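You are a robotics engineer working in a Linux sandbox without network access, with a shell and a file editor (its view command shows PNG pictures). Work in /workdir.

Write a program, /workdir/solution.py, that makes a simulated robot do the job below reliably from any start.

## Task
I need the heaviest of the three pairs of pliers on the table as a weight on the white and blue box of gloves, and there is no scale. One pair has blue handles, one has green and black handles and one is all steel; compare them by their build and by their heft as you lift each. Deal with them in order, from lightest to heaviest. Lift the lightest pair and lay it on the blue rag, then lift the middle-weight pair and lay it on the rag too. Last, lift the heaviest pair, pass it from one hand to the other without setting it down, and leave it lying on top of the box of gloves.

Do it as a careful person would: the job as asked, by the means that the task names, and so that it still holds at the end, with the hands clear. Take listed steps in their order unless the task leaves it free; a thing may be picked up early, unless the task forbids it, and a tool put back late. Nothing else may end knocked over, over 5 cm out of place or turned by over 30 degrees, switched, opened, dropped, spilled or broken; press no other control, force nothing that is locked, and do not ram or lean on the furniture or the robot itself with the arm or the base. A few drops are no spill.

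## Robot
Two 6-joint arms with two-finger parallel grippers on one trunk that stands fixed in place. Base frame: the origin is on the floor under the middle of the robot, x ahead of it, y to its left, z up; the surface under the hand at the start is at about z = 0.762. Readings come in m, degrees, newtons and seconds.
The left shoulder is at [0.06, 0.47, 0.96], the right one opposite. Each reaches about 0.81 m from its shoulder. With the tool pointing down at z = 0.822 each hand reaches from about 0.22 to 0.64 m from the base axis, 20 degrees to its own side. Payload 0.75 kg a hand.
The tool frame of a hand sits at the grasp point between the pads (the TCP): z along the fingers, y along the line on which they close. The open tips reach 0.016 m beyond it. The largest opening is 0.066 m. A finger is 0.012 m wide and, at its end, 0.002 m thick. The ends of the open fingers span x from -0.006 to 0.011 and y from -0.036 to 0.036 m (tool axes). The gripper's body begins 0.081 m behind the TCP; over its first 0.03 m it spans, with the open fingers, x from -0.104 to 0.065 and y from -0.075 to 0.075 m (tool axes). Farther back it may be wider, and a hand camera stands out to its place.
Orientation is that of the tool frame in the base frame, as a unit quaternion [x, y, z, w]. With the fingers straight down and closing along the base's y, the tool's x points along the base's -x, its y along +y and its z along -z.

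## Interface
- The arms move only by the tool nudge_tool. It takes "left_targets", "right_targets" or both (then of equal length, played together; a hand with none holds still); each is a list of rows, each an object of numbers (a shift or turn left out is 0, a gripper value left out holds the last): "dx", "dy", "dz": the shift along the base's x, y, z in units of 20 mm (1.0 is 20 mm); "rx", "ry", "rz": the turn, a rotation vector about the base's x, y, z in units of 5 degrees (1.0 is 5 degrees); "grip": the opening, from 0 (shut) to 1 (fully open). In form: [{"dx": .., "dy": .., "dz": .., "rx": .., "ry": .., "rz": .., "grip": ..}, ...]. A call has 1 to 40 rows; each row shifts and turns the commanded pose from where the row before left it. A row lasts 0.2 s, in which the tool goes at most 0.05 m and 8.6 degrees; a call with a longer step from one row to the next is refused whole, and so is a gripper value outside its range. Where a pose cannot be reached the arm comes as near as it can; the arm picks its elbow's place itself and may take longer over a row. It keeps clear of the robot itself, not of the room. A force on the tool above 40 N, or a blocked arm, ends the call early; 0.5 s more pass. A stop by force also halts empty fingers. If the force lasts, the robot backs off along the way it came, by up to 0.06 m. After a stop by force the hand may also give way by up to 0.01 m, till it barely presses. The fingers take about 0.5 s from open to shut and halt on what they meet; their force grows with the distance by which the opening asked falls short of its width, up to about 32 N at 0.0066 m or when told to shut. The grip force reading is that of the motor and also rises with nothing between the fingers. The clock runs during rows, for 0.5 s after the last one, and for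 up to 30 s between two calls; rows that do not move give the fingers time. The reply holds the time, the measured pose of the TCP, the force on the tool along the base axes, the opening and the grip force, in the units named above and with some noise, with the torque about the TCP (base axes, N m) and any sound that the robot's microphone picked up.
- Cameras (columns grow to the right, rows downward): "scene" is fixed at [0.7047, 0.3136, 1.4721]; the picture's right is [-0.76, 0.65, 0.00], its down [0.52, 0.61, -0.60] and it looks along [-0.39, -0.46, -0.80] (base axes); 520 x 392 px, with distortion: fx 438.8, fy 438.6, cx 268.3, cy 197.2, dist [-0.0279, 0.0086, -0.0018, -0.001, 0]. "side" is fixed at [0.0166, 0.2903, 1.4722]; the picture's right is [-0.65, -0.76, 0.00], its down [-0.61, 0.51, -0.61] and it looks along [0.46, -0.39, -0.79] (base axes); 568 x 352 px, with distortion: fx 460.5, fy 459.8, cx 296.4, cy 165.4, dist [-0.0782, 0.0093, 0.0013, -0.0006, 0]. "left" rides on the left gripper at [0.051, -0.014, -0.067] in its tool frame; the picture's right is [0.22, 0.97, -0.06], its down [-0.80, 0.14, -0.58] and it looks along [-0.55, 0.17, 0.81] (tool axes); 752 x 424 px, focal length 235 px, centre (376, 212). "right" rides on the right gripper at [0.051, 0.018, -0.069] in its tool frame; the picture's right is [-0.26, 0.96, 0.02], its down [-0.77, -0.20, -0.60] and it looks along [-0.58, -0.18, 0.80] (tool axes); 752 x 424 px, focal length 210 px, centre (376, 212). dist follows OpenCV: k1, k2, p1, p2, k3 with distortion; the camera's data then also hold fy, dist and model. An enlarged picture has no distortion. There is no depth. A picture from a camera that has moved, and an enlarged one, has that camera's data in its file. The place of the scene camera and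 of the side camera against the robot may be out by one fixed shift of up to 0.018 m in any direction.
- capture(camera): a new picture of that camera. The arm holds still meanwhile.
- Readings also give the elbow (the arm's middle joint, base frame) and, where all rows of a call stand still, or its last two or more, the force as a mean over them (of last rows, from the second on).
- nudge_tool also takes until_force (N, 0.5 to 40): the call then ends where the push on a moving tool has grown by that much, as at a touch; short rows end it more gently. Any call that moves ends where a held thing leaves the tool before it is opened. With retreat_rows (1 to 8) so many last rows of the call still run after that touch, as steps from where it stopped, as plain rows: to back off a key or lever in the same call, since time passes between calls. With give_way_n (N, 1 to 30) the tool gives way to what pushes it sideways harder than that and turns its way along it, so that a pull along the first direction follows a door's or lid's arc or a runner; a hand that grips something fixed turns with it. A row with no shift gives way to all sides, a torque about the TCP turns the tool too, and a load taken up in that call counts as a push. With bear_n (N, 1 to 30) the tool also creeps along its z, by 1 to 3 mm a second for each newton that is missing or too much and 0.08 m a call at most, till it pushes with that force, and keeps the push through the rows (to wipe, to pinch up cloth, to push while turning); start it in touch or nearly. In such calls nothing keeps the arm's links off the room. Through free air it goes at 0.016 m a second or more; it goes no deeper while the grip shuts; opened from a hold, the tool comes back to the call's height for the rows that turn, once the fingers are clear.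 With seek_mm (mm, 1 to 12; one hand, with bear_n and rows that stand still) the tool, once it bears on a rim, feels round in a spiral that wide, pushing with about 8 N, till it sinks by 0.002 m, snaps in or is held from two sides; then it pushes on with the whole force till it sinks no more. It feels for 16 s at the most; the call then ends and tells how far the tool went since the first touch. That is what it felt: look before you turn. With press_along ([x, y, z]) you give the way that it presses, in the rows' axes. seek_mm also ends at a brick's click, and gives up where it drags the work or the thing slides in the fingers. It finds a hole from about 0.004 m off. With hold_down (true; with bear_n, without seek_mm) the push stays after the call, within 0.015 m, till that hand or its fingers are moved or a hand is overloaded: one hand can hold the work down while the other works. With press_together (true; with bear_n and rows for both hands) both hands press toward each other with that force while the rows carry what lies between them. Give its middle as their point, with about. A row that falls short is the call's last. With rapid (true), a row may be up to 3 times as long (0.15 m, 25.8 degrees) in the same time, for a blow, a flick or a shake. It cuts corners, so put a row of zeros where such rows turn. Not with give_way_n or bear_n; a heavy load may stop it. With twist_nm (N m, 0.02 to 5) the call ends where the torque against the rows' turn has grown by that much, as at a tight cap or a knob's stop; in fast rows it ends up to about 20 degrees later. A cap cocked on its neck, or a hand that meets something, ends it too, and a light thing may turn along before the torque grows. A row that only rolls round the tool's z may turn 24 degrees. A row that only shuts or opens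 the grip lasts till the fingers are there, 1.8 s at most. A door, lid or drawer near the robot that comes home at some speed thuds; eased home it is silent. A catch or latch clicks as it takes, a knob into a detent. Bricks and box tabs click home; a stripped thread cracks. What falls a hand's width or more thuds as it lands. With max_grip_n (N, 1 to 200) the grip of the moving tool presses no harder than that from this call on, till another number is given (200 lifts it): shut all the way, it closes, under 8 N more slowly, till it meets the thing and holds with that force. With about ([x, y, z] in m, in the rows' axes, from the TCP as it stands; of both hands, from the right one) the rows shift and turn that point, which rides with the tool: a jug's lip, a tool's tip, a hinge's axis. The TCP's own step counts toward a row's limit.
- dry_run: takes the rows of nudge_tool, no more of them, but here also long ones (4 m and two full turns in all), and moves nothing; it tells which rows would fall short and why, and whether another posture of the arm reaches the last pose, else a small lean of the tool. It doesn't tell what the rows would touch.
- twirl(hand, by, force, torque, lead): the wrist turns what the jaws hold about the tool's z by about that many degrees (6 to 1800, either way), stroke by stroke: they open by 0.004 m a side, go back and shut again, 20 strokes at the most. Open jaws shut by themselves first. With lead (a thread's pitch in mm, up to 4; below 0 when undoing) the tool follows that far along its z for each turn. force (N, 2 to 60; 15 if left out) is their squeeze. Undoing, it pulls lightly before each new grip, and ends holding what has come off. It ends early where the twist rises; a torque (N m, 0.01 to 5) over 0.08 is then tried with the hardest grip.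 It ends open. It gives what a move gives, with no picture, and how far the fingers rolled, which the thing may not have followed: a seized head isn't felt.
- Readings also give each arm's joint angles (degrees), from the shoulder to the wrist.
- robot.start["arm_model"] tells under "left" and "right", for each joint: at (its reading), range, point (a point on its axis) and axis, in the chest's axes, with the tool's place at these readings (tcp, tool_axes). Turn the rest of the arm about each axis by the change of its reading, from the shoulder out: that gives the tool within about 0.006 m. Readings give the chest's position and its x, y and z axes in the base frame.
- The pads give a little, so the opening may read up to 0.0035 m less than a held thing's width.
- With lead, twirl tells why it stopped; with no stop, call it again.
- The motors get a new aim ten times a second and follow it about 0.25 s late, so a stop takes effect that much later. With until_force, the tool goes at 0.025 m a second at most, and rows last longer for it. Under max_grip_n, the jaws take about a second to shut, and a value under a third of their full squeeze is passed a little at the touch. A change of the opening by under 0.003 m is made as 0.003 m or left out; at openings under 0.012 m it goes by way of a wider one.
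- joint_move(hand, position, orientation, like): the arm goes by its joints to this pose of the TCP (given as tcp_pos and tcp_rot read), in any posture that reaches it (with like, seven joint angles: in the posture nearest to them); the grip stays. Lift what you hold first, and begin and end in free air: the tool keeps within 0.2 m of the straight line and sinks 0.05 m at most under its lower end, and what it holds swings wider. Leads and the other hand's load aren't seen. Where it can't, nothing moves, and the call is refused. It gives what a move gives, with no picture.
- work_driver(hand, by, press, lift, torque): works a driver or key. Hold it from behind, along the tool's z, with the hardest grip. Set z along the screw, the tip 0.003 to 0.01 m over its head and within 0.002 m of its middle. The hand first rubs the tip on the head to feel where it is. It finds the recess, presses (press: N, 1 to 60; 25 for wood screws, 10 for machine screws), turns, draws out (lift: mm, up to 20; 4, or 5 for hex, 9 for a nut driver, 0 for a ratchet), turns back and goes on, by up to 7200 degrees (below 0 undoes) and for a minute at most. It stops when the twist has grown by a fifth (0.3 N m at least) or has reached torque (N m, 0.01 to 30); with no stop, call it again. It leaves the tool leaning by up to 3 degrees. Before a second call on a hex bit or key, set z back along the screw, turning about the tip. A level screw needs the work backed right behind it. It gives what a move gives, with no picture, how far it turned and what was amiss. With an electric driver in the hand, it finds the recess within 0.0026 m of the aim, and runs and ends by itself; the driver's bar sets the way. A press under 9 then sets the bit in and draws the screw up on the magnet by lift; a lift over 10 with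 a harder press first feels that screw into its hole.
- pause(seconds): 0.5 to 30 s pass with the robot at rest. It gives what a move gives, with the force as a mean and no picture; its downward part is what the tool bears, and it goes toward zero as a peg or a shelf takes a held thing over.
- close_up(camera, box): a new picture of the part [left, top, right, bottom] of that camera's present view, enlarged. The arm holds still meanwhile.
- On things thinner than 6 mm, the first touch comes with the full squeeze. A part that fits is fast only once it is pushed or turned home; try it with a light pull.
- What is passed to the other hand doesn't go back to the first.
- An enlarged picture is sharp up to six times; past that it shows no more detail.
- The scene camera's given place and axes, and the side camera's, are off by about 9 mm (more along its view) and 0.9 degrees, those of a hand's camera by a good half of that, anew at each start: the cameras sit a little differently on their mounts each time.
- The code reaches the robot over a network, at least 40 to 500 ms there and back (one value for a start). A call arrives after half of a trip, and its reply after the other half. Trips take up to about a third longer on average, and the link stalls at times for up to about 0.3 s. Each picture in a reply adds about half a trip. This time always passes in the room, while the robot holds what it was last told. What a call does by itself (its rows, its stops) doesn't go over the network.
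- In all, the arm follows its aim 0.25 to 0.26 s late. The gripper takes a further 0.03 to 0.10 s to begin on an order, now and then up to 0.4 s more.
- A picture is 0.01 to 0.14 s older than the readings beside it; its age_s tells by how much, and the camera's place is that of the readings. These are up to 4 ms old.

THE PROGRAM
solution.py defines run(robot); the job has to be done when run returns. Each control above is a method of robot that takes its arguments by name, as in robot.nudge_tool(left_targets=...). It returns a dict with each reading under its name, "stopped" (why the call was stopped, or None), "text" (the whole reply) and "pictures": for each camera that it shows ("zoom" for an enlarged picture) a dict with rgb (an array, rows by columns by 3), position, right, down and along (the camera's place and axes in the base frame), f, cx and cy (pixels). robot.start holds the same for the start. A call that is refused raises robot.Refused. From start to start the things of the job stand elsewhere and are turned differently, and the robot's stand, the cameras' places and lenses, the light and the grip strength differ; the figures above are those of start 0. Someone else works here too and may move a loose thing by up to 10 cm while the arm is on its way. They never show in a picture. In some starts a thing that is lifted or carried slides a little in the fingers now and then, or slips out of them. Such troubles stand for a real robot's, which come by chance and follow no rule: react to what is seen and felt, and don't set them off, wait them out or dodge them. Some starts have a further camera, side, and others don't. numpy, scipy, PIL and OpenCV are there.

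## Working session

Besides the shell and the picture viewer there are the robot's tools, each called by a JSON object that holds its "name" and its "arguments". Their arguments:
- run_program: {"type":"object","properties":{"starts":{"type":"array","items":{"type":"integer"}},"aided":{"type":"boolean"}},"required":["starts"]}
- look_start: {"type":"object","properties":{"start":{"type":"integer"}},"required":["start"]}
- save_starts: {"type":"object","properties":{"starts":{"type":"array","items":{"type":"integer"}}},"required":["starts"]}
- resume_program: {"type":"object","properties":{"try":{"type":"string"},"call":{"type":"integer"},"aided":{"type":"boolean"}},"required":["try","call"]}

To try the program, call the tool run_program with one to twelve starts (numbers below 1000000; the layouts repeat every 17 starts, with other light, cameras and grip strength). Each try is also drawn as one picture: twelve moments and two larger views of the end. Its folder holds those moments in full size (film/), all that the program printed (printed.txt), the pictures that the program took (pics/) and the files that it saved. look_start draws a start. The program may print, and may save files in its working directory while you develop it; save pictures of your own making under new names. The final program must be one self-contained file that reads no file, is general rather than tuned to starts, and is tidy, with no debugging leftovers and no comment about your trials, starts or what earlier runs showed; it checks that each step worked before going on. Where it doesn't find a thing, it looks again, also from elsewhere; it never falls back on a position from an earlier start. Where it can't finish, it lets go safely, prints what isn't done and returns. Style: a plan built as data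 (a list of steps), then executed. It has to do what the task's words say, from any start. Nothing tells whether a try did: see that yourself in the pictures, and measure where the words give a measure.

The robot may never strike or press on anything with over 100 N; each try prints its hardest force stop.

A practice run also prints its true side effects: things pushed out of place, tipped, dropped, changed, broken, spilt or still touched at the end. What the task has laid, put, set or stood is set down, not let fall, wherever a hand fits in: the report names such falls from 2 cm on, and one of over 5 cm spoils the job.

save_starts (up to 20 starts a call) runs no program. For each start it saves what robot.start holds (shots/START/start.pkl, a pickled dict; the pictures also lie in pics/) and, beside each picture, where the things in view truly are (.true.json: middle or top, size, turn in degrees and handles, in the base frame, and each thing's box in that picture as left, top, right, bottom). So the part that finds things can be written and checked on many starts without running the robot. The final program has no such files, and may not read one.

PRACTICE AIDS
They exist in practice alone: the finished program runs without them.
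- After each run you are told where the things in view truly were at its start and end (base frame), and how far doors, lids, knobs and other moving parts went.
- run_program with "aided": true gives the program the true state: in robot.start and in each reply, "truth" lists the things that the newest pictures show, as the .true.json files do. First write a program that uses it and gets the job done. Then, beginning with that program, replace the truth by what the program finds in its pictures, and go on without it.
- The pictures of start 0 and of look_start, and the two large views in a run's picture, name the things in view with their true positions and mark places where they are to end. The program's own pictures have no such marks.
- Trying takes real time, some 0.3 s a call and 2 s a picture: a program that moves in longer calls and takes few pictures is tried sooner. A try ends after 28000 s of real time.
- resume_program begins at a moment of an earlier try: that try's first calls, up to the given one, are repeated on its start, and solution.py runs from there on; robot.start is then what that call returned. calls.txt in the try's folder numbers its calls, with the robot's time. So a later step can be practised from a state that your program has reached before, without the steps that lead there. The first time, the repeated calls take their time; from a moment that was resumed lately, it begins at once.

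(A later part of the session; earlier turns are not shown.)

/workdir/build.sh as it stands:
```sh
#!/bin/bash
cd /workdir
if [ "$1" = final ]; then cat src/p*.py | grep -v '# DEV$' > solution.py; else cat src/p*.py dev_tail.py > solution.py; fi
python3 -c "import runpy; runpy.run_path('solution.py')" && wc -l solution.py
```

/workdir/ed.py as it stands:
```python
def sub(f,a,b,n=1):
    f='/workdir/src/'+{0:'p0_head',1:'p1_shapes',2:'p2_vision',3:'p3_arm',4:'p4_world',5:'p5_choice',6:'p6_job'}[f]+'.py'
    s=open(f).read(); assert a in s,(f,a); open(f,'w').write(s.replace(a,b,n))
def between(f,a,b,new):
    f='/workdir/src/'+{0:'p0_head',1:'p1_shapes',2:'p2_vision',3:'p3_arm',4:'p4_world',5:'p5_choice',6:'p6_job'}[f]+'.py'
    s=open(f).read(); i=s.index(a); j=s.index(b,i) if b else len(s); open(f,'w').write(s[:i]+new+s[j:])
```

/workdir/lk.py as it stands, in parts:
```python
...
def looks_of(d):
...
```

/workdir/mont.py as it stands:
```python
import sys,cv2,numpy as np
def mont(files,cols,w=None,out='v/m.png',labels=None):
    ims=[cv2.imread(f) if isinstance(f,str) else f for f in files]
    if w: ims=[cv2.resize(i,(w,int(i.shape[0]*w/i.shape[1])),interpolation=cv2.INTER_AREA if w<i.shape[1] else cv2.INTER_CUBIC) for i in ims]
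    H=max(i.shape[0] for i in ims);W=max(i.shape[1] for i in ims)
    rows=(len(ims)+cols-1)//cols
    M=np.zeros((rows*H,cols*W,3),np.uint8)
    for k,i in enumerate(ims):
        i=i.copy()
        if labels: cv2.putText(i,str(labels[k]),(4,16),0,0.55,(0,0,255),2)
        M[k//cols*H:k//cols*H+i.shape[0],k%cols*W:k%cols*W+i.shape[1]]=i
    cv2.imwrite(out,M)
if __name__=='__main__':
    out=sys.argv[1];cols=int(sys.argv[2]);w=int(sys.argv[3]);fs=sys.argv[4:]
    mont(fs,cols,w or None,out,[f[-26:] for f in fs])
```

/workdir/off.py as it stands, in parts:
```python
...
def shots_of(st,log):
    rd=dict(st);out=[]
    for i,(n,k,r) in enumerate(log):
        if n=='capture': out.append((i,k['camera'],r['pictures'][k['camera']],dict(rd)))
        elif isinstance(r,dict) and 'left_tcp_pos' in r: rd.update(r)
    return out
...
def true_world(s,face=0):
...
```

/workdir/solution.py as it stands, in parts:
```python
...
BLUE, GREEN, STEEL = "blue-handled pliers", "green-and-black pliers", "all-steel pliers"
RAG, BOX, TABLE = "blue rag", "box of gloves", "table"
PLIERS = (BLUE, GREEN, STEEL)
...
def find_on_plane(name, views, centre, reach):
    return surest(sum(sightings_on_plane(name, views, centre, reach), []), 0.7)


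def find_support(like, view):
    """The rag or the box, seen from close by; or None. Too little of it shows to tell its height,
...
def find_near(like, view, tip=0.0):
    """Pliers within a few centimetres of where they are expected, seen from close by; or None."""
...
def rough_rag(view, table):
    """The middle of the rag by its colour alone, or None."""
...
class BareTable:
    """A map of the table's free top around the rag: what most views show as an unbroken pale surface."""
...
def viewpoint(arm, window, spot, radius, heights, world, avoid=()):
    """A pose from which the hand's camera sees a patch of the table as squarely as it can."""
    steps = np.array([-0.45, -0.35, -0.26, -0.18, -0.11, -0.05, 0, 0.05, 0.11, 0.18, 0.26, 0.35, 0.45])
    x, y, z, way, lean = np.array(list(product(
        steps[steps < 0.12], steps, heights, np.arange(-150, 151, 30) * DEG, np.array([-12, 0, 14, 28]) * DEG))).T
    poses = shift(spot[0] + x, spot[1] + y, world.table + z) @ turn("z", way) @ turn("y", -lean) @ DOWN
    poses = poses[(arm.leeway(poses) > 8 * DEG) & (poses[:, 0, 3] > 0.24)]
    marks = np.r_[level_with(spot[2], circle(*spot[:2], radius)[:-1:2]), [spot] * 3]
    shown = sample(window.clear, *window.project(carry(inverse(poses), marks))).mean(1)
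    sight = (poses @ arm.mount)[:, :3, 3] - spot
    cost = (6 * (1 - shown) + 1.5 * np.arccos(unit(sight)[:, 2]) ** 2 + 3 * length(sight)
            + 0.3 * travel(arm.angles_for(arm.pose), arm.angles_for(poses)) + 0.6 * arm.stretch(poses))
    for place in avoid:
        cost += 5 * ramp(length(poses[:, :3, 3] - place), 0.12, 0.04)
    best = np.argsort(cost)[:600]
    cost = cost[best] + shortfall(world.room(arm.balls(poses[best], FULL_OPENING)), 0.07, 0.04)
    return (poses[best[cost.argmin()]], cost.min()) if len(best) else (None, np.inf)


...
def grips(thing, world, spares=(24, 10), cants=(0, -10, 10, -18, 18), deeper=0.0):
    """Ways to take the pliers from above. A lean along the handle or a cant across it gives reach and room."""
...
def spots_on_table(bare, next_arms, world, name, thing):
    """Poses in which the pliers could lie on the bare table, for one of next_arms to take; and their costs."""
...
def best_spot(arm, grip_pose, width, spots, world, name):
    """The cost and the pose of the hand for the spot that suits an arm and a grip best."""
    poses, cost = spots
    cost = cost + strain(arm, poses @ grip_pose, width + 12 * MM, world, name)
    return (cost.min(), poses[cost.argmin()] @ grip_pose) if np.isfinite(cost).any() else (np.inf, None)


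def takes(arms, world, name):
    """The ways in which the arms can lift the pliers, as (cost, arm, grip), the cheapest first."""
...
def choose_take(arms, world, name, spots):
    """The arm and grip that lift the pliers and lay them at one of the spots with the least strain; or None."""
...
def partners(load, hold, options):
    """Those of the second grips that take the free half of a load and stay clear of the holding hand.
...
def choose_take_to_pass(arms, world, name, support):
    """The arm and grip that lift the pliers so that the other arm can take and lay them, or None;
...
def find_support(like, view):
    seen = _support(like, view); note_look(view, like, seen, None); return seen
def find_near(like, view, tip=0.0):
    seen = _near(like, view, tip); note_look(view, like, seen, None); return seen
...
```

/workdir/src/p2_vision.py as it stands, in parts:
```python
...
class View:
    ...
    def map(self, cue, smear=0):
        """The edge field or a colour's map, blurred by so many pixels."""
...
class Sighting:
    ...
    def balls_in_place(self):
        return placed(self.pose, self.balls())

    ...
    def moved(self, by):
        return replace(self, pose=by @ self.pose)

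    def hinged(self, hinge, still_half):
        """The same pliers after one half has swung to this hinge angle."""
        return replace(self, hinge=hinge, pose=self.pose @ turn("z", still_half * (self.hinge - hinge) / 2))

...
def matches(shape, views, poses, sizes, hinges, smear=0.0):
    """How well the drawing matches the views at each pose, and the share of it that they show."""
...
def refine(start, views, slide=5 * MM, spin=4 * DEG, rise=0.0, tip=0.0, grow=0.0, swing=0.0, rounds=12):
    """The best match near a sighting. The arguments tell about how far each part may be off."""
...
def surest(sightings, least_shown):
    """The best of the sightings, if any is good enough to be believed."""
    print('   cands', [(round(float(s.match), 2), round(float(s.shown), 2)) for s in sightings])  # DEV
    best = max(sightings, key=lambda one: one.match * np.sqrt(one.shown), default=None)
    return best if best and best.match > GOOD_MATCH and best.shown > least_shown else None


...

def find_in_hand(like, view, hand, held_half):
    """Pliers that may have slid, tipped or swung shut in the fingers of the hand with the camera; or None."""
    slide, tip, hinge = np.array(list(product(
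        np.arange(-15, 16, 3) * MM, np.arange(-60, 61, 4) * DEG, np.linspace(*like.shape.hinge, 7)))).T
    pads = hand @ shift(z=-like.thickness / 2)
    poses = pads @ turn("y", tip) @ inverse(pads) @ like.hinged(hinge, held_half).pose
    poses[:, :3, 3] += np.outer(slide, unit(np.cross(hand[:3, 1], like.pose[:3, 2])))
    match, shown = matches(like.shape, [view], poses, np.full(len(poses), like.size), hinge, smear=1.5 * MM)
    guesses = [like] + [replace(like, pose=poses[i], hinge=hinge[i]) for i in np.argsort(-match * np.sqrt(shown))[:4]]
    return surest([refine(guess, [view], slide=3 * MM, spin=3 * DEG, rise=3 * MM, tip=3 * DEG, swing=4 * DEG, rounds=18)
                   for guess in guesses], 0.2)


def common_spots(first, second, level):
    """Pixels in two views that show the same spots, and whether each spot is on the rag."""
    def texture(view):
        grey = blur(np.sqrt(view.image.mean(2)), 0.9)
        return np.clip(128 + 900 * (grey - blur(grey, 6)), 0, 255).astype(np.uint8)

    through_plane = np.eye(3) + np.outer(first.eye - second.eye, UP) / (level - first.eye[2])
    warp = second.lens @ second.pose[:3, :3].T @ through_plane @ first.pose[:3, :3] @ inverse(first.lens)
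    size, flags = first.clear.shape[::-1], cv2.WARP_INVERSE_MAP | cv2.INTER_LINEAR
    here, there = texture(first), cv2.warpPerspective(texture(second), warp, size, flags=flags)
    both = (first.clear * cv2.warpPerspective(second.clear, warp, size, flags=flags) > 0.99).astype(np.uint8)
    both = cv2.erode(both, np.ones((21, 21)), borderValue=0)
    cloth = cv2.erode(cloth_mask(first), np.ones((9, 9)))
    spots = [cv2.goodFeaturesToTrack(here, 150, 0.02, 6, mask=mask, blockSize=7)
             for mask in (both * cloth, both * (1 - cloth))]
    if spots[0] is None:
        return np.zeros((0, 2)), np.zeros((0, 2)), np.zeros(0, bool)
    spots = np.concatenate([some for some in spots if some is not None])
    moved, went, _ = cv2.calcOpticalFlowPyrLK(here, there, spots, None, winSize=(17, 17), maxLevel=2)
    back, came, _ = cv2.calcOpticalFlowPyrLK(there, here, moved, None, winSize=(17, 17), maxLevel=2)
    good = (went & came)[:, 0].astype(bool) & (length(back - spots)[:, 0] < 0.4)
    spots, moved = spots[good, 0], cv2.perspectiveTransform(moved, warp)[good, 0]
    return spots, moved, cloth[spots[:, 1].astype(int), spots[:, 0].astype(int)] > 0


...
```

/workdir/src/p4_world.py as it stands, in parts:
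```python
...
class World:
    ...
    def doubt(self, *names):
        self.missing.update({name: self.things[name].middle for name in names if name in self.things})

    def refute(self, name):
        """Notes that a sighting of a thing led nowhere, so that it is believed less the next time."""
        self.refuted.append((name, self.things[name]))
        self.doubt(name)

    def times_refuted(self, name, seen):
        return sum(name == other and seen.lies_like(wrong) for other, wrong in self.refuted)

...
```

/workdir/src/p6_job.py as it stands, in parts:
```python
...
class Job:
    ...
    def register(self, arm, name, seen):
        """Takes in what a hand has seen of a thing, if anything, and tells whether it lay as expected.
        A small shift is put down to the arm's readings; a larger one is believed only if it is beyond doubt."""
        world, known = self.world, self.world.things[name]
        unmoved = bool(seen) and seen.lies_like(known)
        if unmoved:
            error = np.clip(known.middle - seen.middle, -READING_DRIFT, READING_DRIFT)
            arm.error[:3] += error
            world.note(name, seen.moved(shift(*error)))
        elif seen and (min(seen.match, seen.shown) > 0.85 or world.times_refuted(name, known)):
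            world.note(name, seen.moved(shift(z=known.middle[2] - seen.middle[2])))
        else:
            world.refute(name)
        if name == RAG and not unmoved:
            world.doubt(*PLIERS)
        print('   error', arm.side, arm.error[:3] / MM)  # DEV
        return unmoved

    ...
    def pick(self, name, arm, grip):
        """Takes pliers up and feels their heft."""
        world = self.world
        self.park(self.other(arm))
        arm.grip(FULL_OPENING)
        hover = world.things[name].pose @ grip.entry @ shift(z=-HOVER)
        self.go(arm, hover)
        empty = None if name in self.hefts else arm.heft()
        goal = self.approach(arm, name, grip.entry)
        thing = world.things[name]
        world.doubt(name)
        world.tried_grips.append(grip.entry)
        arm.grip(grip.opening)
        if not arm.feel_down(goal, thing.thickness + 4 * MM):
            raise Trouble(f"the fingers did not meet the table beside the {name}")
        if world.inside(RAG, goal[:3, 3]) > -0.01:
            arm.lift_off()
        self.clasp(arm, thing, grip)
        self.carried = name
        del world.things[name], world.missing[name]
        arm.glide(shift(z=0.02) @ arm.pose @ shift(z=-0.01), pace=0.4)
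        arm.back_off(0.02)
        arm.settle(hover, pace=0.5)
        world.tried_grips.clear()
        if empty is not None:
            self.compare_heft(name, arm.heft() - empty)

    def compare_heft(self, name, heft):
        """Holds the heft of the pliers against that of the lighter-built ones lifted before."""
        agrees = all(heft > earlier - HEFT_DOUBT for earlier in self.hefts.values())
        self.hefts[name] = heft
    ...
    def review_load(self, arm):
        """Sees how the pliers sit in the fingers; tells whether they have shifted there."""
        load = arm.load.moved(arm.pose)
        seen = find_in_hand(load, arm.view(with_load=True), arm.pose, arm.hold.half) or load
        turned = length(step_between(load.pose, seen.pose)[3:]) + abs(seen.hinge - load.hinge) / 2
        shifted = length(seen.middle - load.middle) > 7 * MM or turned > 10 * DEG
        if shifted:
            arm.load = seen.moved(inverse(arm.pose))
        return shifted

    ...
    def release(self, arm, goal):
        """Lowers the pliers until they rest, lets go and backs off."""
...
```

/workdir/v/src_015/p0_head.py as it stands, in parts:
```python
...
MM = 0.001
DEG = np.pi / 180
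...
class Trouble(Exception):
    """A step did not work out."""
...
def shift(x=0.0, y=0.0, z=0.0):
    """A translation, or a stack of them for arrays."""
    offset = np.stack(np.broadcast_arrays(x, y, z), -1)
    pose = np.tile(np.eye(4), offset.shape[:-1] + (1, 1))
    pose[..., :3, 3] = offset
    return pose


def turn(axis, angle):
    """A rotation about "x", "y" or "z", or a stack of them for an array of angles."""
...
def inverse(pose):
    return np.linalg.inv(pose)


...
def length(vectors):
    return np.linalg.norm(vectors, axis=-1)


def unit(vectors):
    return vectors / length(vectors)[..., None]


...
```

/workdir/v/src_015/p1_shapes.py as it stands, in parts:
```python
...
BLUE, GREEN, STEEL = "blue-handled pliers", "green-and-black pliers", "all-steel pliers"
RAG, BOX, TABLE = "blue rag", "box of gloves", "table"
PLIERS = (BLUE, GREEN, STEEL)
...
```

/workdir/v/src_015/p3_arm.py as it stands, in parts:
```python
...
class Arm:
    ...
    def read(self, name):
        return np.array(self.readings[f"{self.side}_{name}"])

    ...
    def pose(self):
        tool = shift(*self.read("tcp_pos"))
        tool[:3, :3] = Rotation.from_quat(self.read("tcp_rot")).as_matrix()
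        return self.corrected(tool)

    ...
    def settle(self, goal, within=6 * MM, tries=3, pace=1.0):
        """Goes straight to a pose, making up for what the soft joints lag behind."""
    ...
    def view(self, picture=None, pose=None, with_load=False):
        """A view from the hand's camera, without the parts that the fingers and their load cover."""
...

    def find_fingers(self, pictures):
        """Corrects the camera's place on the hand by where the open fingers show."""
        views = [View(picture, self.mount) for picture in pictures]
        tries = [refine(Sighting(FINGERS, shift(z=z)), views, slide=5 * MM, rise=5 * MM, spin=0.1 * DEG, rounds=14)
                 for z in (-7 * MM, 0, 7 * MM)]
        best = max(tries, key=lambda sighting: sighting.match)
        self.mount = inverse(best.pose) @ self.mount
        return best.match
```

```bash
cd /workdir && grep -B3 "look.*pliers.*None" runs/016_start78/dev.txt | cut -c1-150; python3 - <<'E'
from ed import *
between(2,'def find_in_hand(','def common_spots(','''def find_in_hand(like, view, hand, held_half):
    """Pliers that may have slid, tipped or swung shut in the fingers of the hand with the camera; or None.
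    Poses that show them edge-on are left out, as the drawing then fits any straight edge."""
    def face_shows(pose):
        return abs((unit(view.eye - pose[..., :3, 3]) * pose[..., :3, 2]).sum(-1)) > 0.25

    slide, tip, hinge = np.array(list(product(
        np.arange(-15, 16, 3) * MM, np.arange(-60, 61, 4) * DEG, np.linspace(*like.shape.hinge, 7)))).T
    pads = hand @ shift(z=-like.thickness / 2)
    poses = pads @ turn("y", tip) @ inverse(pads) @ like.hinged(hinge, held_half).pose
    poses[:, :3, 3] += np.outer(slide, unit(np.cross(hand[:3, 1], like.pose[:3, 2])))
    match, shown = matches(like.shape, [view], poses, np.full(len(poses), like.size), hinge, smear=1.5 * MM)
    likeliest = np.argsort(-match * np.sqrt(shown) * face_shows(poses))[:4]
    unmoved, *others = (
        refine(guess, [view], slide=3 * MM, spin=3 * DEG, rise=3 * MM, tip=3 * DEG, swing=4 * DEG, rounds=18)
        for guess in (like, *(replace(like, pose=poses[i], hinge=hinge[i]) for i in likeliest)))
    better = [seen for seen in others if seen.match > unmoved.match + 0.08 and face_shows(seen.pose)]
    return surest([unmoved, *better], 0.2)


''')
sub(6,'''        if name == RAG and not unmoved:
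''','''        if name != BOX and not unmoved:
''')
sub(6,'''        arm.settle(hover, pace=0.5)
        world.tried_grips.clear()
''','''        arm.settle(hover, pace=0.5)
        if not arm.sees_load() and not world.times_refuted(name, thing):
            self.release(arm, goal)
            world.refute(name)
            world.doubt(*PLIERS)
            raise Trouble(f"what the hand had caught did not look like the {name}")
        world.tried_grips.clear()
''')
sub(6,'''        seen = find_in_hand(load, arm.view(with_load=True), arm.pose, arm.hold.half) or load
''','''        seen = arm.sees_load() or load
''')
sub(3,'''    def find_fingers(self''','''    def sees_load(self):
        """The pliers in the fingers as the camera shows them, in the base frame; or None."""
        return find_in_hand(self.load.moved(self.pose), self.view(with_load=True), self.pose, self.hold.half)

    def find_fingers(self''')
E
cat > t32.py <<'E'
exec(open('/workdir/lk.py').read().split("if __name__")[0])
import io, contextlib
from multiprocessing import Pool
def one(d):
    st,log,L=looks_of(d); out=[]; last=None; g=[]
    for i,v,like,seen,hand,n in L:
        first = hand is not None and last is None; last = hand
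        if hand is None: continue
        g.append(abs(unit(v.eye - like.pose[:3,3]) @ like.pose[:3,2]))
        if g[-1] < .25: continue
        with contextlib.redirect_stdout(io.StringIO()): s = find_in_hand(like, v, hand, 0 if n != STEEL else min((1,-1), key=lambda h: length(like.balls_in_place()[like.shape.ball_halves==h][1:8,:3]-hand[:3,3]).min()))
        tip = s and np.degrees(np.arccos(like.pose[:3,2]@s.pose[:3,2]))
        if not s or tip > 14: out.append('%s:%d %s %s' % (d[5:], i+1, n[:5], s and '%.2f tip %.0f' % (s.match, tip)))
    return out, min(g)
with Pool(2) as p: R=p.map(one, sorted(glob.glob('runs/01[3-6]*')))
print(np.round([r[1] for r in R], 2)); print('\n'.join(l for r in R for l in r[0]))
E
OMP_NUM_THREADS=1 python3 t32.py
```

```text
[38]    heft [5.2 6.9 3.9] [ 0.452  -0.1257  0.8522]
[39]    settle right 0 [ 1.2  3.   2.4  0.6 -0.5  0.2]
[40]    cands [(0.03, 1.0), (0.41, 0.76), (0.44, 0.88), (0.48, 0.9)]
[40]    look ('blue-handled pliers', 0) None
[41]    settle right 0 [-1.6 -1.5  2.6  0.1 -0.2  0.2]
[42]    cands [(0.04, 1.0), (0.54, 1.0), (0.54, 1.0), (0.54, 1.0)]
[42]    look ('blue-handled pliers', 0) None
[0.53 0.96 0.82 0.88 0.91 0.95 0.77 0.48 0.12 0.88 0.83 0.6  0.95 0.78 0.88 0.9  0.95 0.53 0.86 0.75 0.82 0.81 0.42 0.65 0.67 0.8  0.54 0.83 0.11 0.61]
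014_start70:357 all-s 0.79 tip 61
015_start73:183 all-s None
016_start80:117 blue- None
016_start80:122 blue- None
016_start80:128 blue- None
016_start80:132 blue- None
016_start80:318 all-s 1.06 tip 38
```

```bash
cd /workdir && ./build.sh final && awk 'length > 120 {print FILENAME": "FNR": "length}' solution.py; python3 - <<'E'
import ast, re, collections
src = open('solution.py').read(); t = ast.parse(src)
names = collections.Counter(re.findall(r'[A-Za-z_]\w*', re.sub(r'""".*?"""', '', src, flags=re.S)))
defs = set()
for n in ast.walk(t):
    if isinstance(n, (ast.FunctionDef, ast.ClassDef)): defs.add(n.name)
    elif isinstance(n, ast.Name) and isinstance(n.ctx, ast.Store): defs.add(n.id)
    elif isinstance(n, ast.alias): defs.add(n.asname or n.name)
    elif isinstance(n, ast.Attribute) and isinstance(n.ctx, ast.Store): defs.add(n.attr)
print([d for d in defs if names[d] < 2])
for f in ast.walk(t):
    if isinstance(f, ast.FunctionDef):
        loads = {n.id for n in ast.walk(f) if isinstance(n, ast.Name) and not isinstance(n.ctx, ast.Store)}
        st = {n.id for n in ast.walk(f) if isinstance(n, ast.Name) and isinstance(n.ctx, ast.Store)} | {a.arg for a in f.args.args}
        if u := st - loads - {'_', 'self'}: print(f.name, u)
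E
grep -n 'print(' solution.py | cut -c1-140
```

```text
2007 solution.py
['TABLE', 'run']
1666:        print("From lightest to heaviest by build:", ", ".join(self.order))
1771:        print(f"Heft of the {name}: about {heft:.1f} N, which {'fits' if agrees else 'does not fit'} their build.")
1845:        print(f"Shifting the {name} on the table, to where the next hand can reach them.")
2000:                print(f"Done: {text}.")
2003:                print(f"While trying to {text}: {trouble}.")
2006:            print("Not done:", "; ".join(step[0] for step in PLAN[number:]) + ".")
```

```bash
cd /workdir && python3 - <<'E'
from ed import *
sub(1,'RAG, BOX, TABLE = "blue rag", "box of gloves", "table"','RAG, BOX = "blue rag", "box of gloves"')
E
cat > t33.py <<'E'
exec(open('off.py').read())
w, arms, T = true_world(0)
empty = (np.zeros((0, 4, 4)), np.zeros(0))
g = grips(w.things[STEEL], w)[0]
print(best_spot(arms[0], g.pose, g.width, empty, w, STEEL), choose_take(arms, w, STEEL, empty))
print(partners(replace(w.things[STEEL], pose=inverse(g.pose)), g, []))
bare = BareTable([], w.things[RAG].pose)
print([a.shape for a in spots_on_table(bare, arms, w, STEEL, w.things[STEEL])])
w.things[STEEL] = w.things[STEEL].moved(shift(1.0))
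print(choose_take_to_pass(arms, w, STEEL, BOX)[0], takes(arms, w, STEEL))
w.things[BOX] = w.things[BOX].moved(shift(1.0))
print(choose_take_to_pass(arms, w, STEEL, BOX))
st = pickle.load(open('shots/0/start.pkl', 'rb'))
v = arms[0].view(st['pictures']['left'], shift())
print(viewpoint(arms[0], v, np.array([2., 0, .76]), .14, (.27,), w))
v = arms[0].view(st['pictures']['left'])
far = w.things[STEEL].moved(shift(-3, 0, 2))
print(find_near(far, v), find_support(w.things[BOX].moved(shift(-3, 0, 2)), v), find_in_hand(far, v, arms[0].pose, 1))
black = dict(st['pictures']['left'], rgb=np.zeros_like(st['pictures']['left']['rgb']))
v = arms[0].view(black); print(rough_rag(v, .76), find_near(w.things[BLUE], v), find_on_plane(RAG, [v], w.things[RAG].middle, .1))
E
python3 t33.py 2>&1 | grep -v cands | cut -c1-200; ./build.sh final; cp solution.py v/sol_017.py
```

```text
   take all-steel pliers inf None
(inf, None) None
[]
[(0, 4, 4), (0,)]
   take all-steel pliers inf None
None []
   take all-steel pliers inf None
(None, [])
Traceback (most recent call last):
  File "/workdir/t33.py", line 15, in <module>
    print(viewpoint(arms[0], v, np.array([2., 0, .76]), .14, (.27,), w))
          ~~~~~~~~~^^^^^^^^^^^^^^^^^^^^^^^^^^^^^^^^^^^^^^^^^^^^^^^^^^^^
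  File "<string>", line 1294, in viewpoint
  File "<string>", line 324, in sample
cv2.error: OpenCV(4.12.0) /io/opencv/modules/imgproc/src/imgwarp.cpp:1703: error: (-215:Assertion failed) !_map1.empty() in function 'remap'

2007 solution.py
```

```bash
cd /workdir && python3 - <<'E'
from ed import *
sub(4,'''(poses[:, 0, 3] > 0.24)]
''','''(poses[:, 0, 3] > 0.24)]
    if not len(poses):
        return None, np.inf
''')
sub(4,'return (poses[best[cost.argmin()]], cost.min()) if len(best) else (None, np.inf)','return poses[best[cost.argmin()]], cost.min()')
E
python3 t33.py 2>&1 | grep -v cands | cut -c1-200 | tail -n +9; ./build.sh final; cp solution.py v/sol_017.py
```

```text
(None, inf)
None None None
None None None
2009 solution.py
```

{"name": "run_program", "arguments": {"starts": [102,103,104,106,109,111,112,114,115,116,117,118]}}

```text
start 102: the program ran to its end; ended at 381 s after 230 calls; force stops 0; side effects: none; picture: runs/017_start102/film.png
truly, at the start (base frame, m): small blue pliers middle [0.441, 0.041, 0.766], turned 69.0 degrees; blue rag middle [0.41, 0.184, 0.766], its own corners [[0.322, 0.258, 0.765], [0.337, 0.101, 0.766], [0.493, 0.113, 0.769], [0.479, 0.269, 0.766]], 100% lying open; green handled pliers middle [0.37, -0.062, 0.767], turned 84.0 degrees; multitool pliers middle [0.563, 0.122, 0.77], turned 77.0 degrees; box of nitrile gloves middle [0.478, -0.164, 0.795], turned -97.0 degrees; green handled pliers handle middle [0.36, -0.052, 0.767], turned to 0.0 degrees (shut 0.0, open 32.0); medium flat screwdriver bit middle [0.484, -0.311, 0.768], turned 134.0 degrees; folded used tissue middle [0.404, -0.355, 0.767], its own corners [[0.398, -0.322, 0.765], [0.396, -0.322, 0.765], [0.395, -0.323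, 0.766], [0.398, -0.323, 0.766]], 29% lying open; small blue pliers handle middle [0.435, 0.053, 0.766], turned to 0.0 degrees (shut 0.0, open 32.0); sandpaper sheet middle [0.57, -0.305, 0.763], its own corners [[0.569, -0.248, 0.763], [0.513, -0.309, 0.763], [0.57, -0.362, 0.763], [0.626, -0.301, 0.763]], 100% lying open; open reel housing middle [0.457, -0.412, 0.773], turned -117.0 degrees; cleaner spray trigger middle [0.702, 0.24, 0.943], turned to -0.0 degrees (shut 0.0, open 20.0); greasy tissue shred middle [0.559, -0.35, 0.764], turned -4.0 degrees; cleaner spray middle [0.689, 0.212, 0.875], turned -114.0 degrees; black reel crank middle [0.663, -0.205, 0.774], turned to 0.0 degrees (shut 0.0, open 360.0); multitool handle middle [0.616, 0.133, 0.771], turned to 0.0 degrees (shut 42.0, open 0.0)
truly, at the end (base frame, m): small blue pliers middle [0.44, 0.183, 0.771], turned 91.0 degrees; blue rag middle [0.403, 0.188, 0.765], its own corners [[0.314, 0.261, 0.765], [0.332, 0.109, 0.766], [0.487, 0.117, 0.768], [0.469, 0.27, 0.766]], 100% lying open; green handled pliers middle [0.375, 0.195, 0.771], turned 94.0 degrees; multitool pliers middle [0.505, -0.175, 0.836], turned 105.0 degrees; box of nitrile gloves middle [0.478, -0.164, 0.795], turned -97.0 degrees; greasy tissue shred middle [0.302, -0.509, 0.767], turned -131.0 degrees; greasy tissue shred middle [0.362, -0.49, 0.768], turned -173.0 degrees; greasy tissue wad middle [0.335, -0.533, 0.768]; sandpaper strip middle [0.349, -0.512, 0.765], turned -139.0 degrees; aluminium work tray middle [0.391, -0.474, 0.775], turned -91.0 degrees; sandpaper strip middle [0.313, -0.54, 0.765], turned -127.0 degrees; greasy tissue shred middle [0.376, -0.522, 0.768], turned -172.0 degrees; greasy tissue shred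 middle [0.398, -0.477, 0.766], turned 162.0 degrees; red screwdriver middle [0.367, -0.563, 0.771], turned -179.0 degrees; sandpaper strip middle [0.394, -0.511, 0.765], turned -160.0 degrees; sandpaper strip middle [0.305, -0.577, 0.765], turned -55.0 degrees
truly, parts that move: green handled pliers handle turns from 0 (shut) to 32 (open) degrees: 0 at the start, 0 to 0 on the way, -0 at the end; small blue pliers handle turns from 0 (shut) to 32 (open) degrees: 0 at the start, 0 to 0 on the way, -0 at the end; cleaner spray trigger turns from 0 (shut) to 20 (open) degrees: -0 at the start, -0 to -0 on the way, -0 at the end; black reel crank turns from 0 (shut) to 360 (open) degrees: 0 at the start, 0 to 0 on the way, 0 at the end; multitool handle turns from 42 (shut) to 0 (open) degrees: 0 at the start, 0 to 42 on the way, 0.1 at the end; gold spooled reel crank turns from 0 (shut) to 360 (open) degrees: 0 at the start, 0 to 0 on the way, 0 at the end
Done: find the things.
From lightest to heaviest by build: blue-handled pliers, green-and-black pliers, all-steel pliers
Done: compare the pliers by their build.
Heft of the blue-handled pliers: about 1.1 N, which fits their build.
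Done: lift the lightest pliers.
Done: lay the lightest pliers on the rag.
Heft of the green-and-black pliers: about 2.0 N, which fits their build.
Done: lift the middle-weight pliers.
Done: lay the middle-weight pliers on the rag.
Heft of the all-steel pliers: about 2.2 N, which fits their build.
Done: lift the heaviest pliers.
Done: pass the heaviest pliers to the other hand.
Done: lay the heaviest pliers on the box of gloves.
Done: take the hands clear and check the result.

start 103: the program ran to its end; ended at 379 s after 234 calls; force stops 0; side effects: none; picture: runs/017_start103/film.png
truly, at the start (base frame, m): small blue pliers middle [0.386, -0.019, 0.769], turned -10.0 degrees; blue rag middle [0.394, 0.148, 0.768], its own corners [[0.311, 0.228, 0.768], [0.316, 0.07, 0.768], [0.472, 0.072, 0.771], [0.469, 0.229, 0.769]], 100% lying open; green handled pliers middle [0.284, -0.061, 0.77], turned 88.0 degrees; multitool pliers middle [0.564, 0.022, 0.773], turned 139.0 degrees; box of nitrile gloves middle [0.441, -0.192, 0.798], turned 174.0 degrees; small blue pliers handle middle [0.397, -0.011, 0.769], turned to 0.0 degrees (shut 0.0, open 32.0); multitool handle middle [0.579, 0.073, 0.773], turned to 0.0 degrees (shut 42.0, open 0.0); cleaner spray trigger middle [0.669, 0.217, 0.946], turned to -0.0 degrees (shut 0.0, open 20.0); green handled pliers handle middle [0.273, -0.052, 0.77], turned to 0.0 degrees (shut 0.0, open 32.0); cleaner spray middle [0.683, 0.189, 0.878], turned -63.0 degrees; folded used tissue middle [0.353, -0.389, 0.77], its own corners [[0.349, -0.356, 0.768], [0.347, -0.356, 0.768], [0.346, -0.356, 0.768], [0.349, -0.356, 0.769]], 29% lying open; large cross screwdriver bit middle [0.441, -0.376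, 0.77], turned 180.0 degrees; bit extension middle [0.455, -0.378, 0.772], turned -92.0 degrees; jar lid middle [0.766, 0.035, 0.86], turned -127.0 degrees; black reel crank middle [0.552, -0.326, 0.777], turned to 0.0 degrees (shut 0.0, open 360.0); sandpaper sheet middle [0.521, -0.35, 0.765], its own corners [[0.525, -0.293, 0.765], [0.464, -0.35, 0.765], [0.518, -0.407, 0.765], [0.578, -0.35, 0.765]], 100% lying open
truly, at the end (base frame, m): small blue pliers middle [0.434, 0.147, 0.774], turned 107.0 degrees; blue rag middle [0.398, 0.148, 0.768], its own corners [[0.319, 0.227, 0.768], [0.321, 0.07, 0.769], [0.475, 0.076, 0.771], [0.471, 0.226, 0.769]], 100% lying open; green handled pliers middle [0.368, 0.135, 0.774], turned -95.0 degrees; multitool pliers middle [0.428, -0.218, 0.839], turned 13.0 degrees; box of nitrile gloves middle [0.441, -0.192, 0.798], turned 174.0 degrees; aluminium work tray middle [0.332, -0.507, 0.778], turned -95.0 degrees; greasy tissue shred middle [0.339, -0.511, 0.769], turned 158.0 degrees; greasy tissue shred middle [0.302, -0.521, 0.77], turned -177.0 degrees; folded used tissue middle [0.353, -0.389, 0.77], its own corners [[0.349, -0.356, 0.768], [0.347, -0.356, 0.768], [0.346, -0.356, 0.768], [0.349, -0.356, 0.769]], 29% lying open; cover screw middle [0.392, -0.475, 0.769], turned -93.0 degrees; open reel housing middle [0.402, -0.45, 0.776], turned -121.0 degrees; greasy tissue shred middle [0.4, -0.476, 0.769], turned -117.0 degrees; sandpaper strip middle [0.385, -0.507, 0.767], turned 159.0 degrees; sandpaper strip middle [0.288, -0.543, 0.767], turned -142.0 degrees; sandpaper strip middle [0.333, -0.544, 0.767], turned -164.0 degrees; greasy tissue shred middle [0.314, -0.553, 0.771], turned -176.0 degrees
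truly, parts that move: small blue pliers handle turns from 0 (shut) to 32 (open) degrees: 0 at the start, 0 to 0 on the way, -0 at the end; multitool handle turns from 42 (shut) to 0 (open) degrees: 0 at the start, 0 to 0.5 on the way, 0.1 at the end; cleaner spray trigger turns from 0 (shut) to 20 (open) degrees: -0 at the start, -0 to -0 on the way, -0 at the end; green handled pliers handle turns from 0 (shut) to 32 (open) degrees: 0 at the start, 0 to 0 on the way, -0 at the end; black reel crank turns from 0 (shut) to 360 (open) degrees: 0 at the start, 0 to 0 on the way, 0 at the end; black reel bail turns from 0 (shut) to 100 (open) degrees: 0 at the start, 0 to 0 on the way, 0 at the end; black reel spool turns from 0 (shut) to 360 (open) degrees: -0 at the start, -0 to -0 on the way, -0 at the end; black reel drag knob turns from 0 (shut) to 270 (open) degrees: 90 at the start, 90 to 90 on the way, 90 at the end
Done: find the things.
From lightest to heaviest by build: blue-handled pliers, green-and-black pliers, all-steel pliers
Done: compare the pliers by their build.
Heft of the blue-handled pliers: about -0.9 N, which fits their build.
Done: lift the lightest pliers.
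Done: lay the lightest pliers on the rag.
Heft of the green-and-black pliers: about 1.6 N, which fits their build.
Done: lift the middle-weight pliers.
Done: lay the middle-weight pliers on the rag.
Heft of the all-steel pliers: about 3.6 N, which fits their build.
Done: lift the heaviest pliers.
Done: pass the heaviest pliers to the other hand.
Done: lay the heaviest pliers on the box of gloves.
Done: take the hands clear and check the result.

start 104: the program ran to its end; ended at 389 s after 241 calls; force stops 0; side effects: none; picture: runs/017_start104/film.png
truly, at the start (base frame, m): small blue pliers middle [0.402, 0.109, 0.77], turned 3.0 degrees; blue rag middle [0.352, 0.212, 0.769], its own corners [[0.256, 0.276, 0.769], [0.288, 0.121, 0.769], [0.442, 0.151, 0.772], [0.411, 0.305, 0.769]], 100% lying open; green handled pliers middle [0.291, -0.053, 0.771], turned 91.0 degrees; multitool pliers middle [0.517, 0.126, 0.774], turned 24.0 degrees; box of nitrile gloves middle [0.457, -0.108, 0.799], turned -1.0 degrees; cleaner spray trigger middle [0.615, 0.289, 0.946], turned to -0.0 degrees (shut 0.0, open 20.0); green handled pliers handle middle [0.28, -0.045, 0.771], turned to 0.0 degrees (shut 0.0, open 32.0); cleaner spray middle [0.608, 0.259, 0.878], turned -104.0 degrees; small blue pliers handle middle [0.411, 0.12, 0.77], turned to 0.0 degrees (shut 0.0, open 32.0); medium flat screwdriver bit middle [0.482, -0.271, 0.771], turned 140.0 degrees; jar lid middle [0.676, 0.142, 0.861], turned -99.0 degrees; multitool handle middle [0.558, 0.091, 0.774], turned to 0.0 degrees (shut 42.0, open 0.0); folded used tissue middle [0.407, -0.324, 0.77], its own corners [[0.397, -0.292, 0.768], [0.395, -0.292, 0.769], [0.395, -0.293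, 0.769], [0.398, -0.292, 0.77]], 29% lying open; large cross screwdriver bit middle [0.491, -0.295, 0.771], turned -170.0 degrees; bit extension middle [0.505, -0.294, 0.772], turned -82.0 degrees; oil bottle cap middle [0.729, 0.316, 0.863], turned -112.0 degrees
truly, at the end (base frame, m): small blue pliers middle [0.321, 0.201, 0.774], turned -68.0 degrees; blue rag middle [0.351, 0.215, 0.769], its own corners [[0.257, 0.275, 0.769], [0.29, 0.121, 0.769], [0.442, 0.161, 0.772], [0.406, 0.309, 0.769]], 100% lying open; green handled pliers middle [0.389, 0.226, 0.775], turned 107.0 degrees; multitool pliers middle [0.445, -0.124, 0.84], turned 40.0 degrees; box of nitrile gloves middle [0.457, -0.108, 0.799], turned -1.0 degrees; greasy tissue shred middle [0.323, -0.489, 0.771], turned -124.0 degrees; greasy tissue wad middle [0.358, -0.508, 0.771]; sandpaper strip middle [0.337, -0.518, 0.768], turned -120.0 degrees; red screwdriver middle [0.394, -0.535, 0.774], turned -173.0 degrees; sandpaper strip middle [0.37, -0.486, 0.768], turned -132.0 degrees; greasy tissue shred middle [0.38, -0.463, 0.771], turned -167.0 degrees; greasy tissue shred middle [0.398, -0.493, 0.771], turned -166.0 degrees; sandpaper strip middle [0.334, -0.556, 0.769], turned -49.0 degrees; sandpaper strip middle [0.318, -0.561, 0.768], turned -96.0 degrees; aluminium work tray middle [0.407, -0.443, 0.778], turned -85.0 degrees; sandpaper strip middle [0.344, -0.562, 0.768], turned -158.0 degrees
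truly, parts that move: cleaner spray trigger turns from 0 (shut) to 20 (open) degrees: -0 at the start, -0 to -0 on the way, -0 at the end; green handled pliers handle turns from 0 (shut) to 32 (open) degrees: 0 at the start, 0 to 0 on the way, -0 at the end; small blue pliers handle turns from 0 (shut) to 32 (open) degrees: 0 at the start, 0 to 0 on the way, 0 at the end; multitool handle turns from 42 (shut) to 0 (open) degrees: 0 at the start, 0 to 42 on the way, 41.9 at the end; black reel crank turns from 0 (shut) to 360 (open) degrees: 0 at the start, 0 to 0 on the way, 0 at the end; black reel rotor turns from 0 (shut) to 360 (open) degrees: 0 at the start, 0 to 0 on the way, 0 at the end; black reel spool turns from 0 (shut) to 360 (open) degrees: -0 at the start, -0 to -0 on the way, -0 at the end
Done: find the things.
From lightest to heaviest by build: blue-handled pliers, green-and-black pliers, all-steel pliers
Done: compare the pliers by their build.
Heft of the blue-handled pliers: about 0.7 N, which fits their build.
Done: lift the lightest pliers.
Done: lay the lightest pliers on the rag.
Heft of the green-and-black pliers: about 0.7 N, which fits their build.
Done: lift the middle-weight pliers.
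Done: lay the middle-weight pliers on the rag.
Heft of the all-steel pliers: about 1.4 N, which fits their build.
Done: lift the heaviest pliers.
Done: pass the heaviest pliers to the other hand.
Done: lay the heaviest pliers on the box of gloves.
Done: take the hands clear and check the result.

start 106: the program ran to its end; ended at 415 s after 245 calls; force stops 0; side effects: none; picture: runs/017_start106/film.png
truly, at the start (base frame, m): small blue pliers middle [0.386, 0.004, 0.764], turned 78.0 degrees; blue rag middle [0.371, 0.169, 0.763], its own corners [[0.285, 0.244, 0.763], [0.297, 0.087, 0.763], [0.453, 0.097, 0.766], [0.442, 0.253, 0.763]], 100% lying open; green handled pliers middle [0.273, -0.017, 0.765], turned 83.0 degrees; multitool pliers middle [0.525, 0.092, 0.768], turned 2.0 degrees; box of nitrile gloves middle [0.41, -0.177, 0.793], turned -91.0 degrees; cleaner spray trigger middle [0.625, 0.234, 0.94], turned to -0.0 degrees (shut 0.0, open 20.0); small blue pliers handle middle [0.378, 0.015, 0.764], turned to 0.0 degrees (shut 0.0, open 32.0); cleaner spray middle [0.609, 0.208, 0.872], turned -121.0 degrees; green handled pliers handle middle [0.263, -0.007, 0.765], turned to 0.0 degrees (shut 0.0, open 32.0); multitool handle middle [0.549, 0.044, 0.768], turned to 0.0 degrees (shut 42.0, open 0.0); folded used tissue middle [0.356, -0.369, 0.764], its own corners [[0.351, -0.337, 0.762], [0.348, -0.337, 0.763], [0.348, -0.337, 0.763], [0.351, -0.337, 0.764]], 29% lying open; large cross screwdriver bit middle [0.443, -0.352, 0.765], turned -177.0 degrees; bit extension middle [0.457, -0.353, 0.766], turned -90.0 degrees; oil bottle cap middle [0.744, 0.202, 0.857], turned -97.0 degrees; sandpaper sheet middle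 [0.522, -0.322, 0.76], its own corners [[0.523, -0.266, 0.76], [0.465, -0.325, 0.76], [0.522, -0.379, 0.76], [0.579, -0.32, 0.76]], 100% lying open; reel oil bottle middle [0.744, 0.202, 0.81], turned -97.0 degrees
truly, at the end (base frame, m): small blue pliers middle [0.377, 0.143, 0.768], turned -169.0 degrees; blue rag middle [0.37, 0.171, 0.763], its own corners [[0.29, 0.248, 0.763], [0.297, 0.092, 0.763], [0.445, 0.094, 0.766], [0.443, 0.25, 0.763]], 100% lying open; green handled pliers middle [0.364, 0.204, 0.769], turned 174.0 degrees; multitool pliers middle [0.433, -0.185, 0.834], turned 105.0 degrees; box of nitrile gloves middle [0.41, -0.177, 0.793], turned -91.0 degrees; aluminium work tray middle [0.341, -0.488, 0.772], turned -92.0 degrees; greasy tissue shred middle [0.311, -0.504, 0.765], turned -174.0 degrees; greasy tissue shred middle [0.348, -0.492, 0.764], turned 161.0 degrees; sandpaper strip middle [0.298, -0.526, 0.762], turned -140.0 degrees; greasy tissue shred middle [0.325, -0.536, 0.765], turned -173.0 degrees; sandpaper strip middle [0.343, -0.525, 0.762], turned -161.0 degrees; greasy tissue shred middle [0.251, -0.522, 0.765], turned -132.0 degrees; greasy tissue wad middle [0.284, -0.546, 0.765]; spool shaft middle [0.358, -0.535, 0.764], turned -142.0 degrees; cover screw middle [0.399, -0.454, 0.764], turned -90.0 degrees; sandpaper strip middle [0.393, -0.486, 0.762], turned 162.0 degrees
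truly, parts that move: cleaner spray trigger turns from 0 (shut) to 20 (open) degrees: -0 at the start, -0 to -0 on the way, -0 at the end; small blue pliers handle turns from 0 (shut) to 32 (open) degrees: 0 at the start, 0 to 0 on the way, 0 at the end; green handled pliers handle turns from 0 (shut) to 32 (open) degrees: 0 at the start, 0 to 0 on the way, -0 at the end; multitool handle turns from 42 (shut) to 0 (open) degrees: 0 at the start, 0 to 13.4 on the way, 0.1 at the end; black reel crank turns from 0 (shut) to 360 (open) degrees: 0 at the start, 0 to 0 on the way, 0 at the end; gold spooled reel crank turns from 0 (shut) to 360 (open) degrees: 0 at the start, 0 to 0 on the way, 0 at the end; gold spooled reel bail turns from 0 (shut) to 100 (open) degrees: 0 at the start, 0 to 0 on the way, 0 at the end
Done: find the things.
From lightest to heaviest by build: blue-handled pliers, green-and-black pliers, all-steel pliers
Done: compare the pliers by their build.
Heft of the blue-handled pliers: about 0.8 N, which fits their build.
Done: lift the lightest pliers.
Done: lay the lightest pliers on the rag.
Heft of the green-and-black pliers: about 1.9 N, which fits their build.
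Done: lift the middle-weight pliers.
Done: lay the middle-weight pliers on the rag.
Heft of the all-steel pliers: about 3.4 N, which fits their build.
Done: lift the heaviest pliers.
Done: pass the heaviest pliers to the other hand.
Done: lay the heaviest pliers on the box of gloves.
Done: take the hands clear and check the result.

start 109: the program ran to its end; ended at 446 s after 237 calls; force stops 0; side effects: none; picture: runs/017_start109/film.png
truly, at the start (base frame, m): small blue pliers middle [0.411, 0.028, 0.765], turned -72.0 degrees; blue rag middle [0.405, 0.192, 0.764], its own corners [[0.319, 0.268, 0.764], [0.33, 0.111, 0.764], [0.486, 0.119, 0.767], [0.476, 0.276, 0.765]], 100% lying open; green handled pliers middle [0.302, 0.012, 0.766], turned 61.0 degrees; multitool pliers middle [0.601, 0.126, 0.769], turned 86.0 degrees; box of nitrile gloves middle [0.415, -0.148, 0.794], turned -174.0 degrees; green handled pliers handle middle [0.296, 0.025, 0.766], turned to 0.0 degrees (shut 0.0, open 32.0); cleaner spray trigger middle [0.623, 0.285, 0.941], turned to -0.0 degrees (shut 0.0, open 20.0); small blue pliers handle middle [0.423, 0.023, 0.765], turned to 0.0 degrees (shut 0.0, open 32.0); cleaner spray middle [0.62, 0.254, 0.873], turned -96.0 degrees; medium flat screwdriver bit middle [0.467, -0.304, 0.766], turned 132.0 degrees; black reel crank middle [0.595, -0.149, 0.772], turned to 0.0 degrees (shut 0.0, open 360.0); folded used tissue middle [0.386, -0.346, 0.765], its own corners [[0.381, -0.313, 0.763], [0.378, -0.314, 0.764], [0.378, -0.314, 0.764], [0.381, -0.314, 0.765]], 29% lying open; black reel middle [0.622, -0.199, 0.81], turned -7.0 degrees; large cross screwdriver bit middle [0.473, -0.329, 0.766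], turned -178.0 degrees; bit extension middle [0.487, -0.331, 0.767], turned -90.0 degrees; sandpaper sheet middle [0.552, -0.3, 0.761], its own corners [[0.554, -0.243, 0.761], [0.496, -0.303, 0.761], [0.551, -0.357, 0.761], [0.609, -0.298, 0.761]], 100% lying open
truly, at the end (base frame, m): small blue pliers middle [0.413, 0.157, 0.769], turned 0.0 degrees; blue rag middle [0.406, 0.189, 0.764], its own corners [[0.326, 0.266, 0.764], [0.329, 0.11, 0.764], [0.483, 0.115, 0.767], [0.477, 0.272, 0.765]], 100% lying open; green handled pliers middle [0.402, 0.221, 0.77], turned 177.0 degrees; multitool pliers middle [0.413, -0.174, 0.835], turned 26.0 degrees; box of nitrile gloves middle [0.415, -0.148, 0.794], turned -174.0 degrees; greasy tissue shred middle [0.28, -0.498, 0.766], turned -132.0 degrees; greasy tissue shred middle [0.34, -0.48, 0.766], turned -175.0 degrees; greasy tissue wad middle [0.312, -0.522, 0.766]; sandpaper strip middle [0.327, -0.502, 0.763], turned -140.0 degrees; aluminium work tray middle [0.369, -0.465, 0.773], turned -92.0 degrees; sandpaper strip middle [0.29, -0.529, 0.763], turned -128.0 degrees; greasy tissue shred middle [0.353, -0.512, 0.766], turned -174.0 degrees; red screwdriver middle [0.344, -0.553, 0.769], turned 179.0 degrees; greasy tissue shred middle [0.377, -0.468, 0.765], turned 161.0 degrees; cover screw middle [0.388, -0.461, 0.765], turned -163.0 degrees; sandpaper strip middle [0.372, -0.502, 0.763], turned -161.0 degrees
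truly, parts that move: green handled pliers handle turns from 0 (shut) to 32 (open) degrees: 0 at the start, 0 to 0 on the way, 0 at the end; cleaner spray trigger turns from 0 (shut) to 20 (open) degrees: -0 at the start, -0 to -0 on the way, -0 at the end; small blue pliers handle turns from 0 (shut) to 32 (open) degrees: 0 at the start, 0 to 0 on the way, 0 at the end; black reel crank turns from 0 (shut) to 360 (open) degrees: 0 at the start, 0 to 0 on the way, 0 at the end; multitool handle turns from 42 (shut) to 0 (open) degrees: 0 at the start, 0 to 0.4 on the way, 0 at the end; black reel rotor turns from 0 (shut) to 360 (open) degrees: 0 at the start, 0 to 0 on the way, 0 at the end; black reel bail turns from 0 (shut) to 100 (open) degrees: 0 at the start, 0 to 0 on the way, 0 at the end; black reel spool turns from 0 (shut) to 360 (open) degrees: -0 at the start, -0 to -0 on the way, -0 at the end
Done: find the things.
From lightest to heaviest by build: blue-handled pliers, green-and-black pliers, all-steel pliers
Done: compare the pliers by their build.
Heft of the blue-handled pliers: about 1.5 N, which fits their build.
Done: lift the lightest pliers.
Done: lay the lightest pliers on the rag.
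Heft of the green-and-black pliers: about 2.2 N, which fits their build.
Done: lift the middle-weight pliers.
Done: lay the middle-weight pliers on the rag.
Heft of the all-steel pliers: about 3.3 N, which fits their build.
Done: lift the heaviest pliers.
Done: pass the heaviest pliers to the other hand.
Done: lay the heaviest pliers on the box of gloves.
Done: take the hands clear and check the result.

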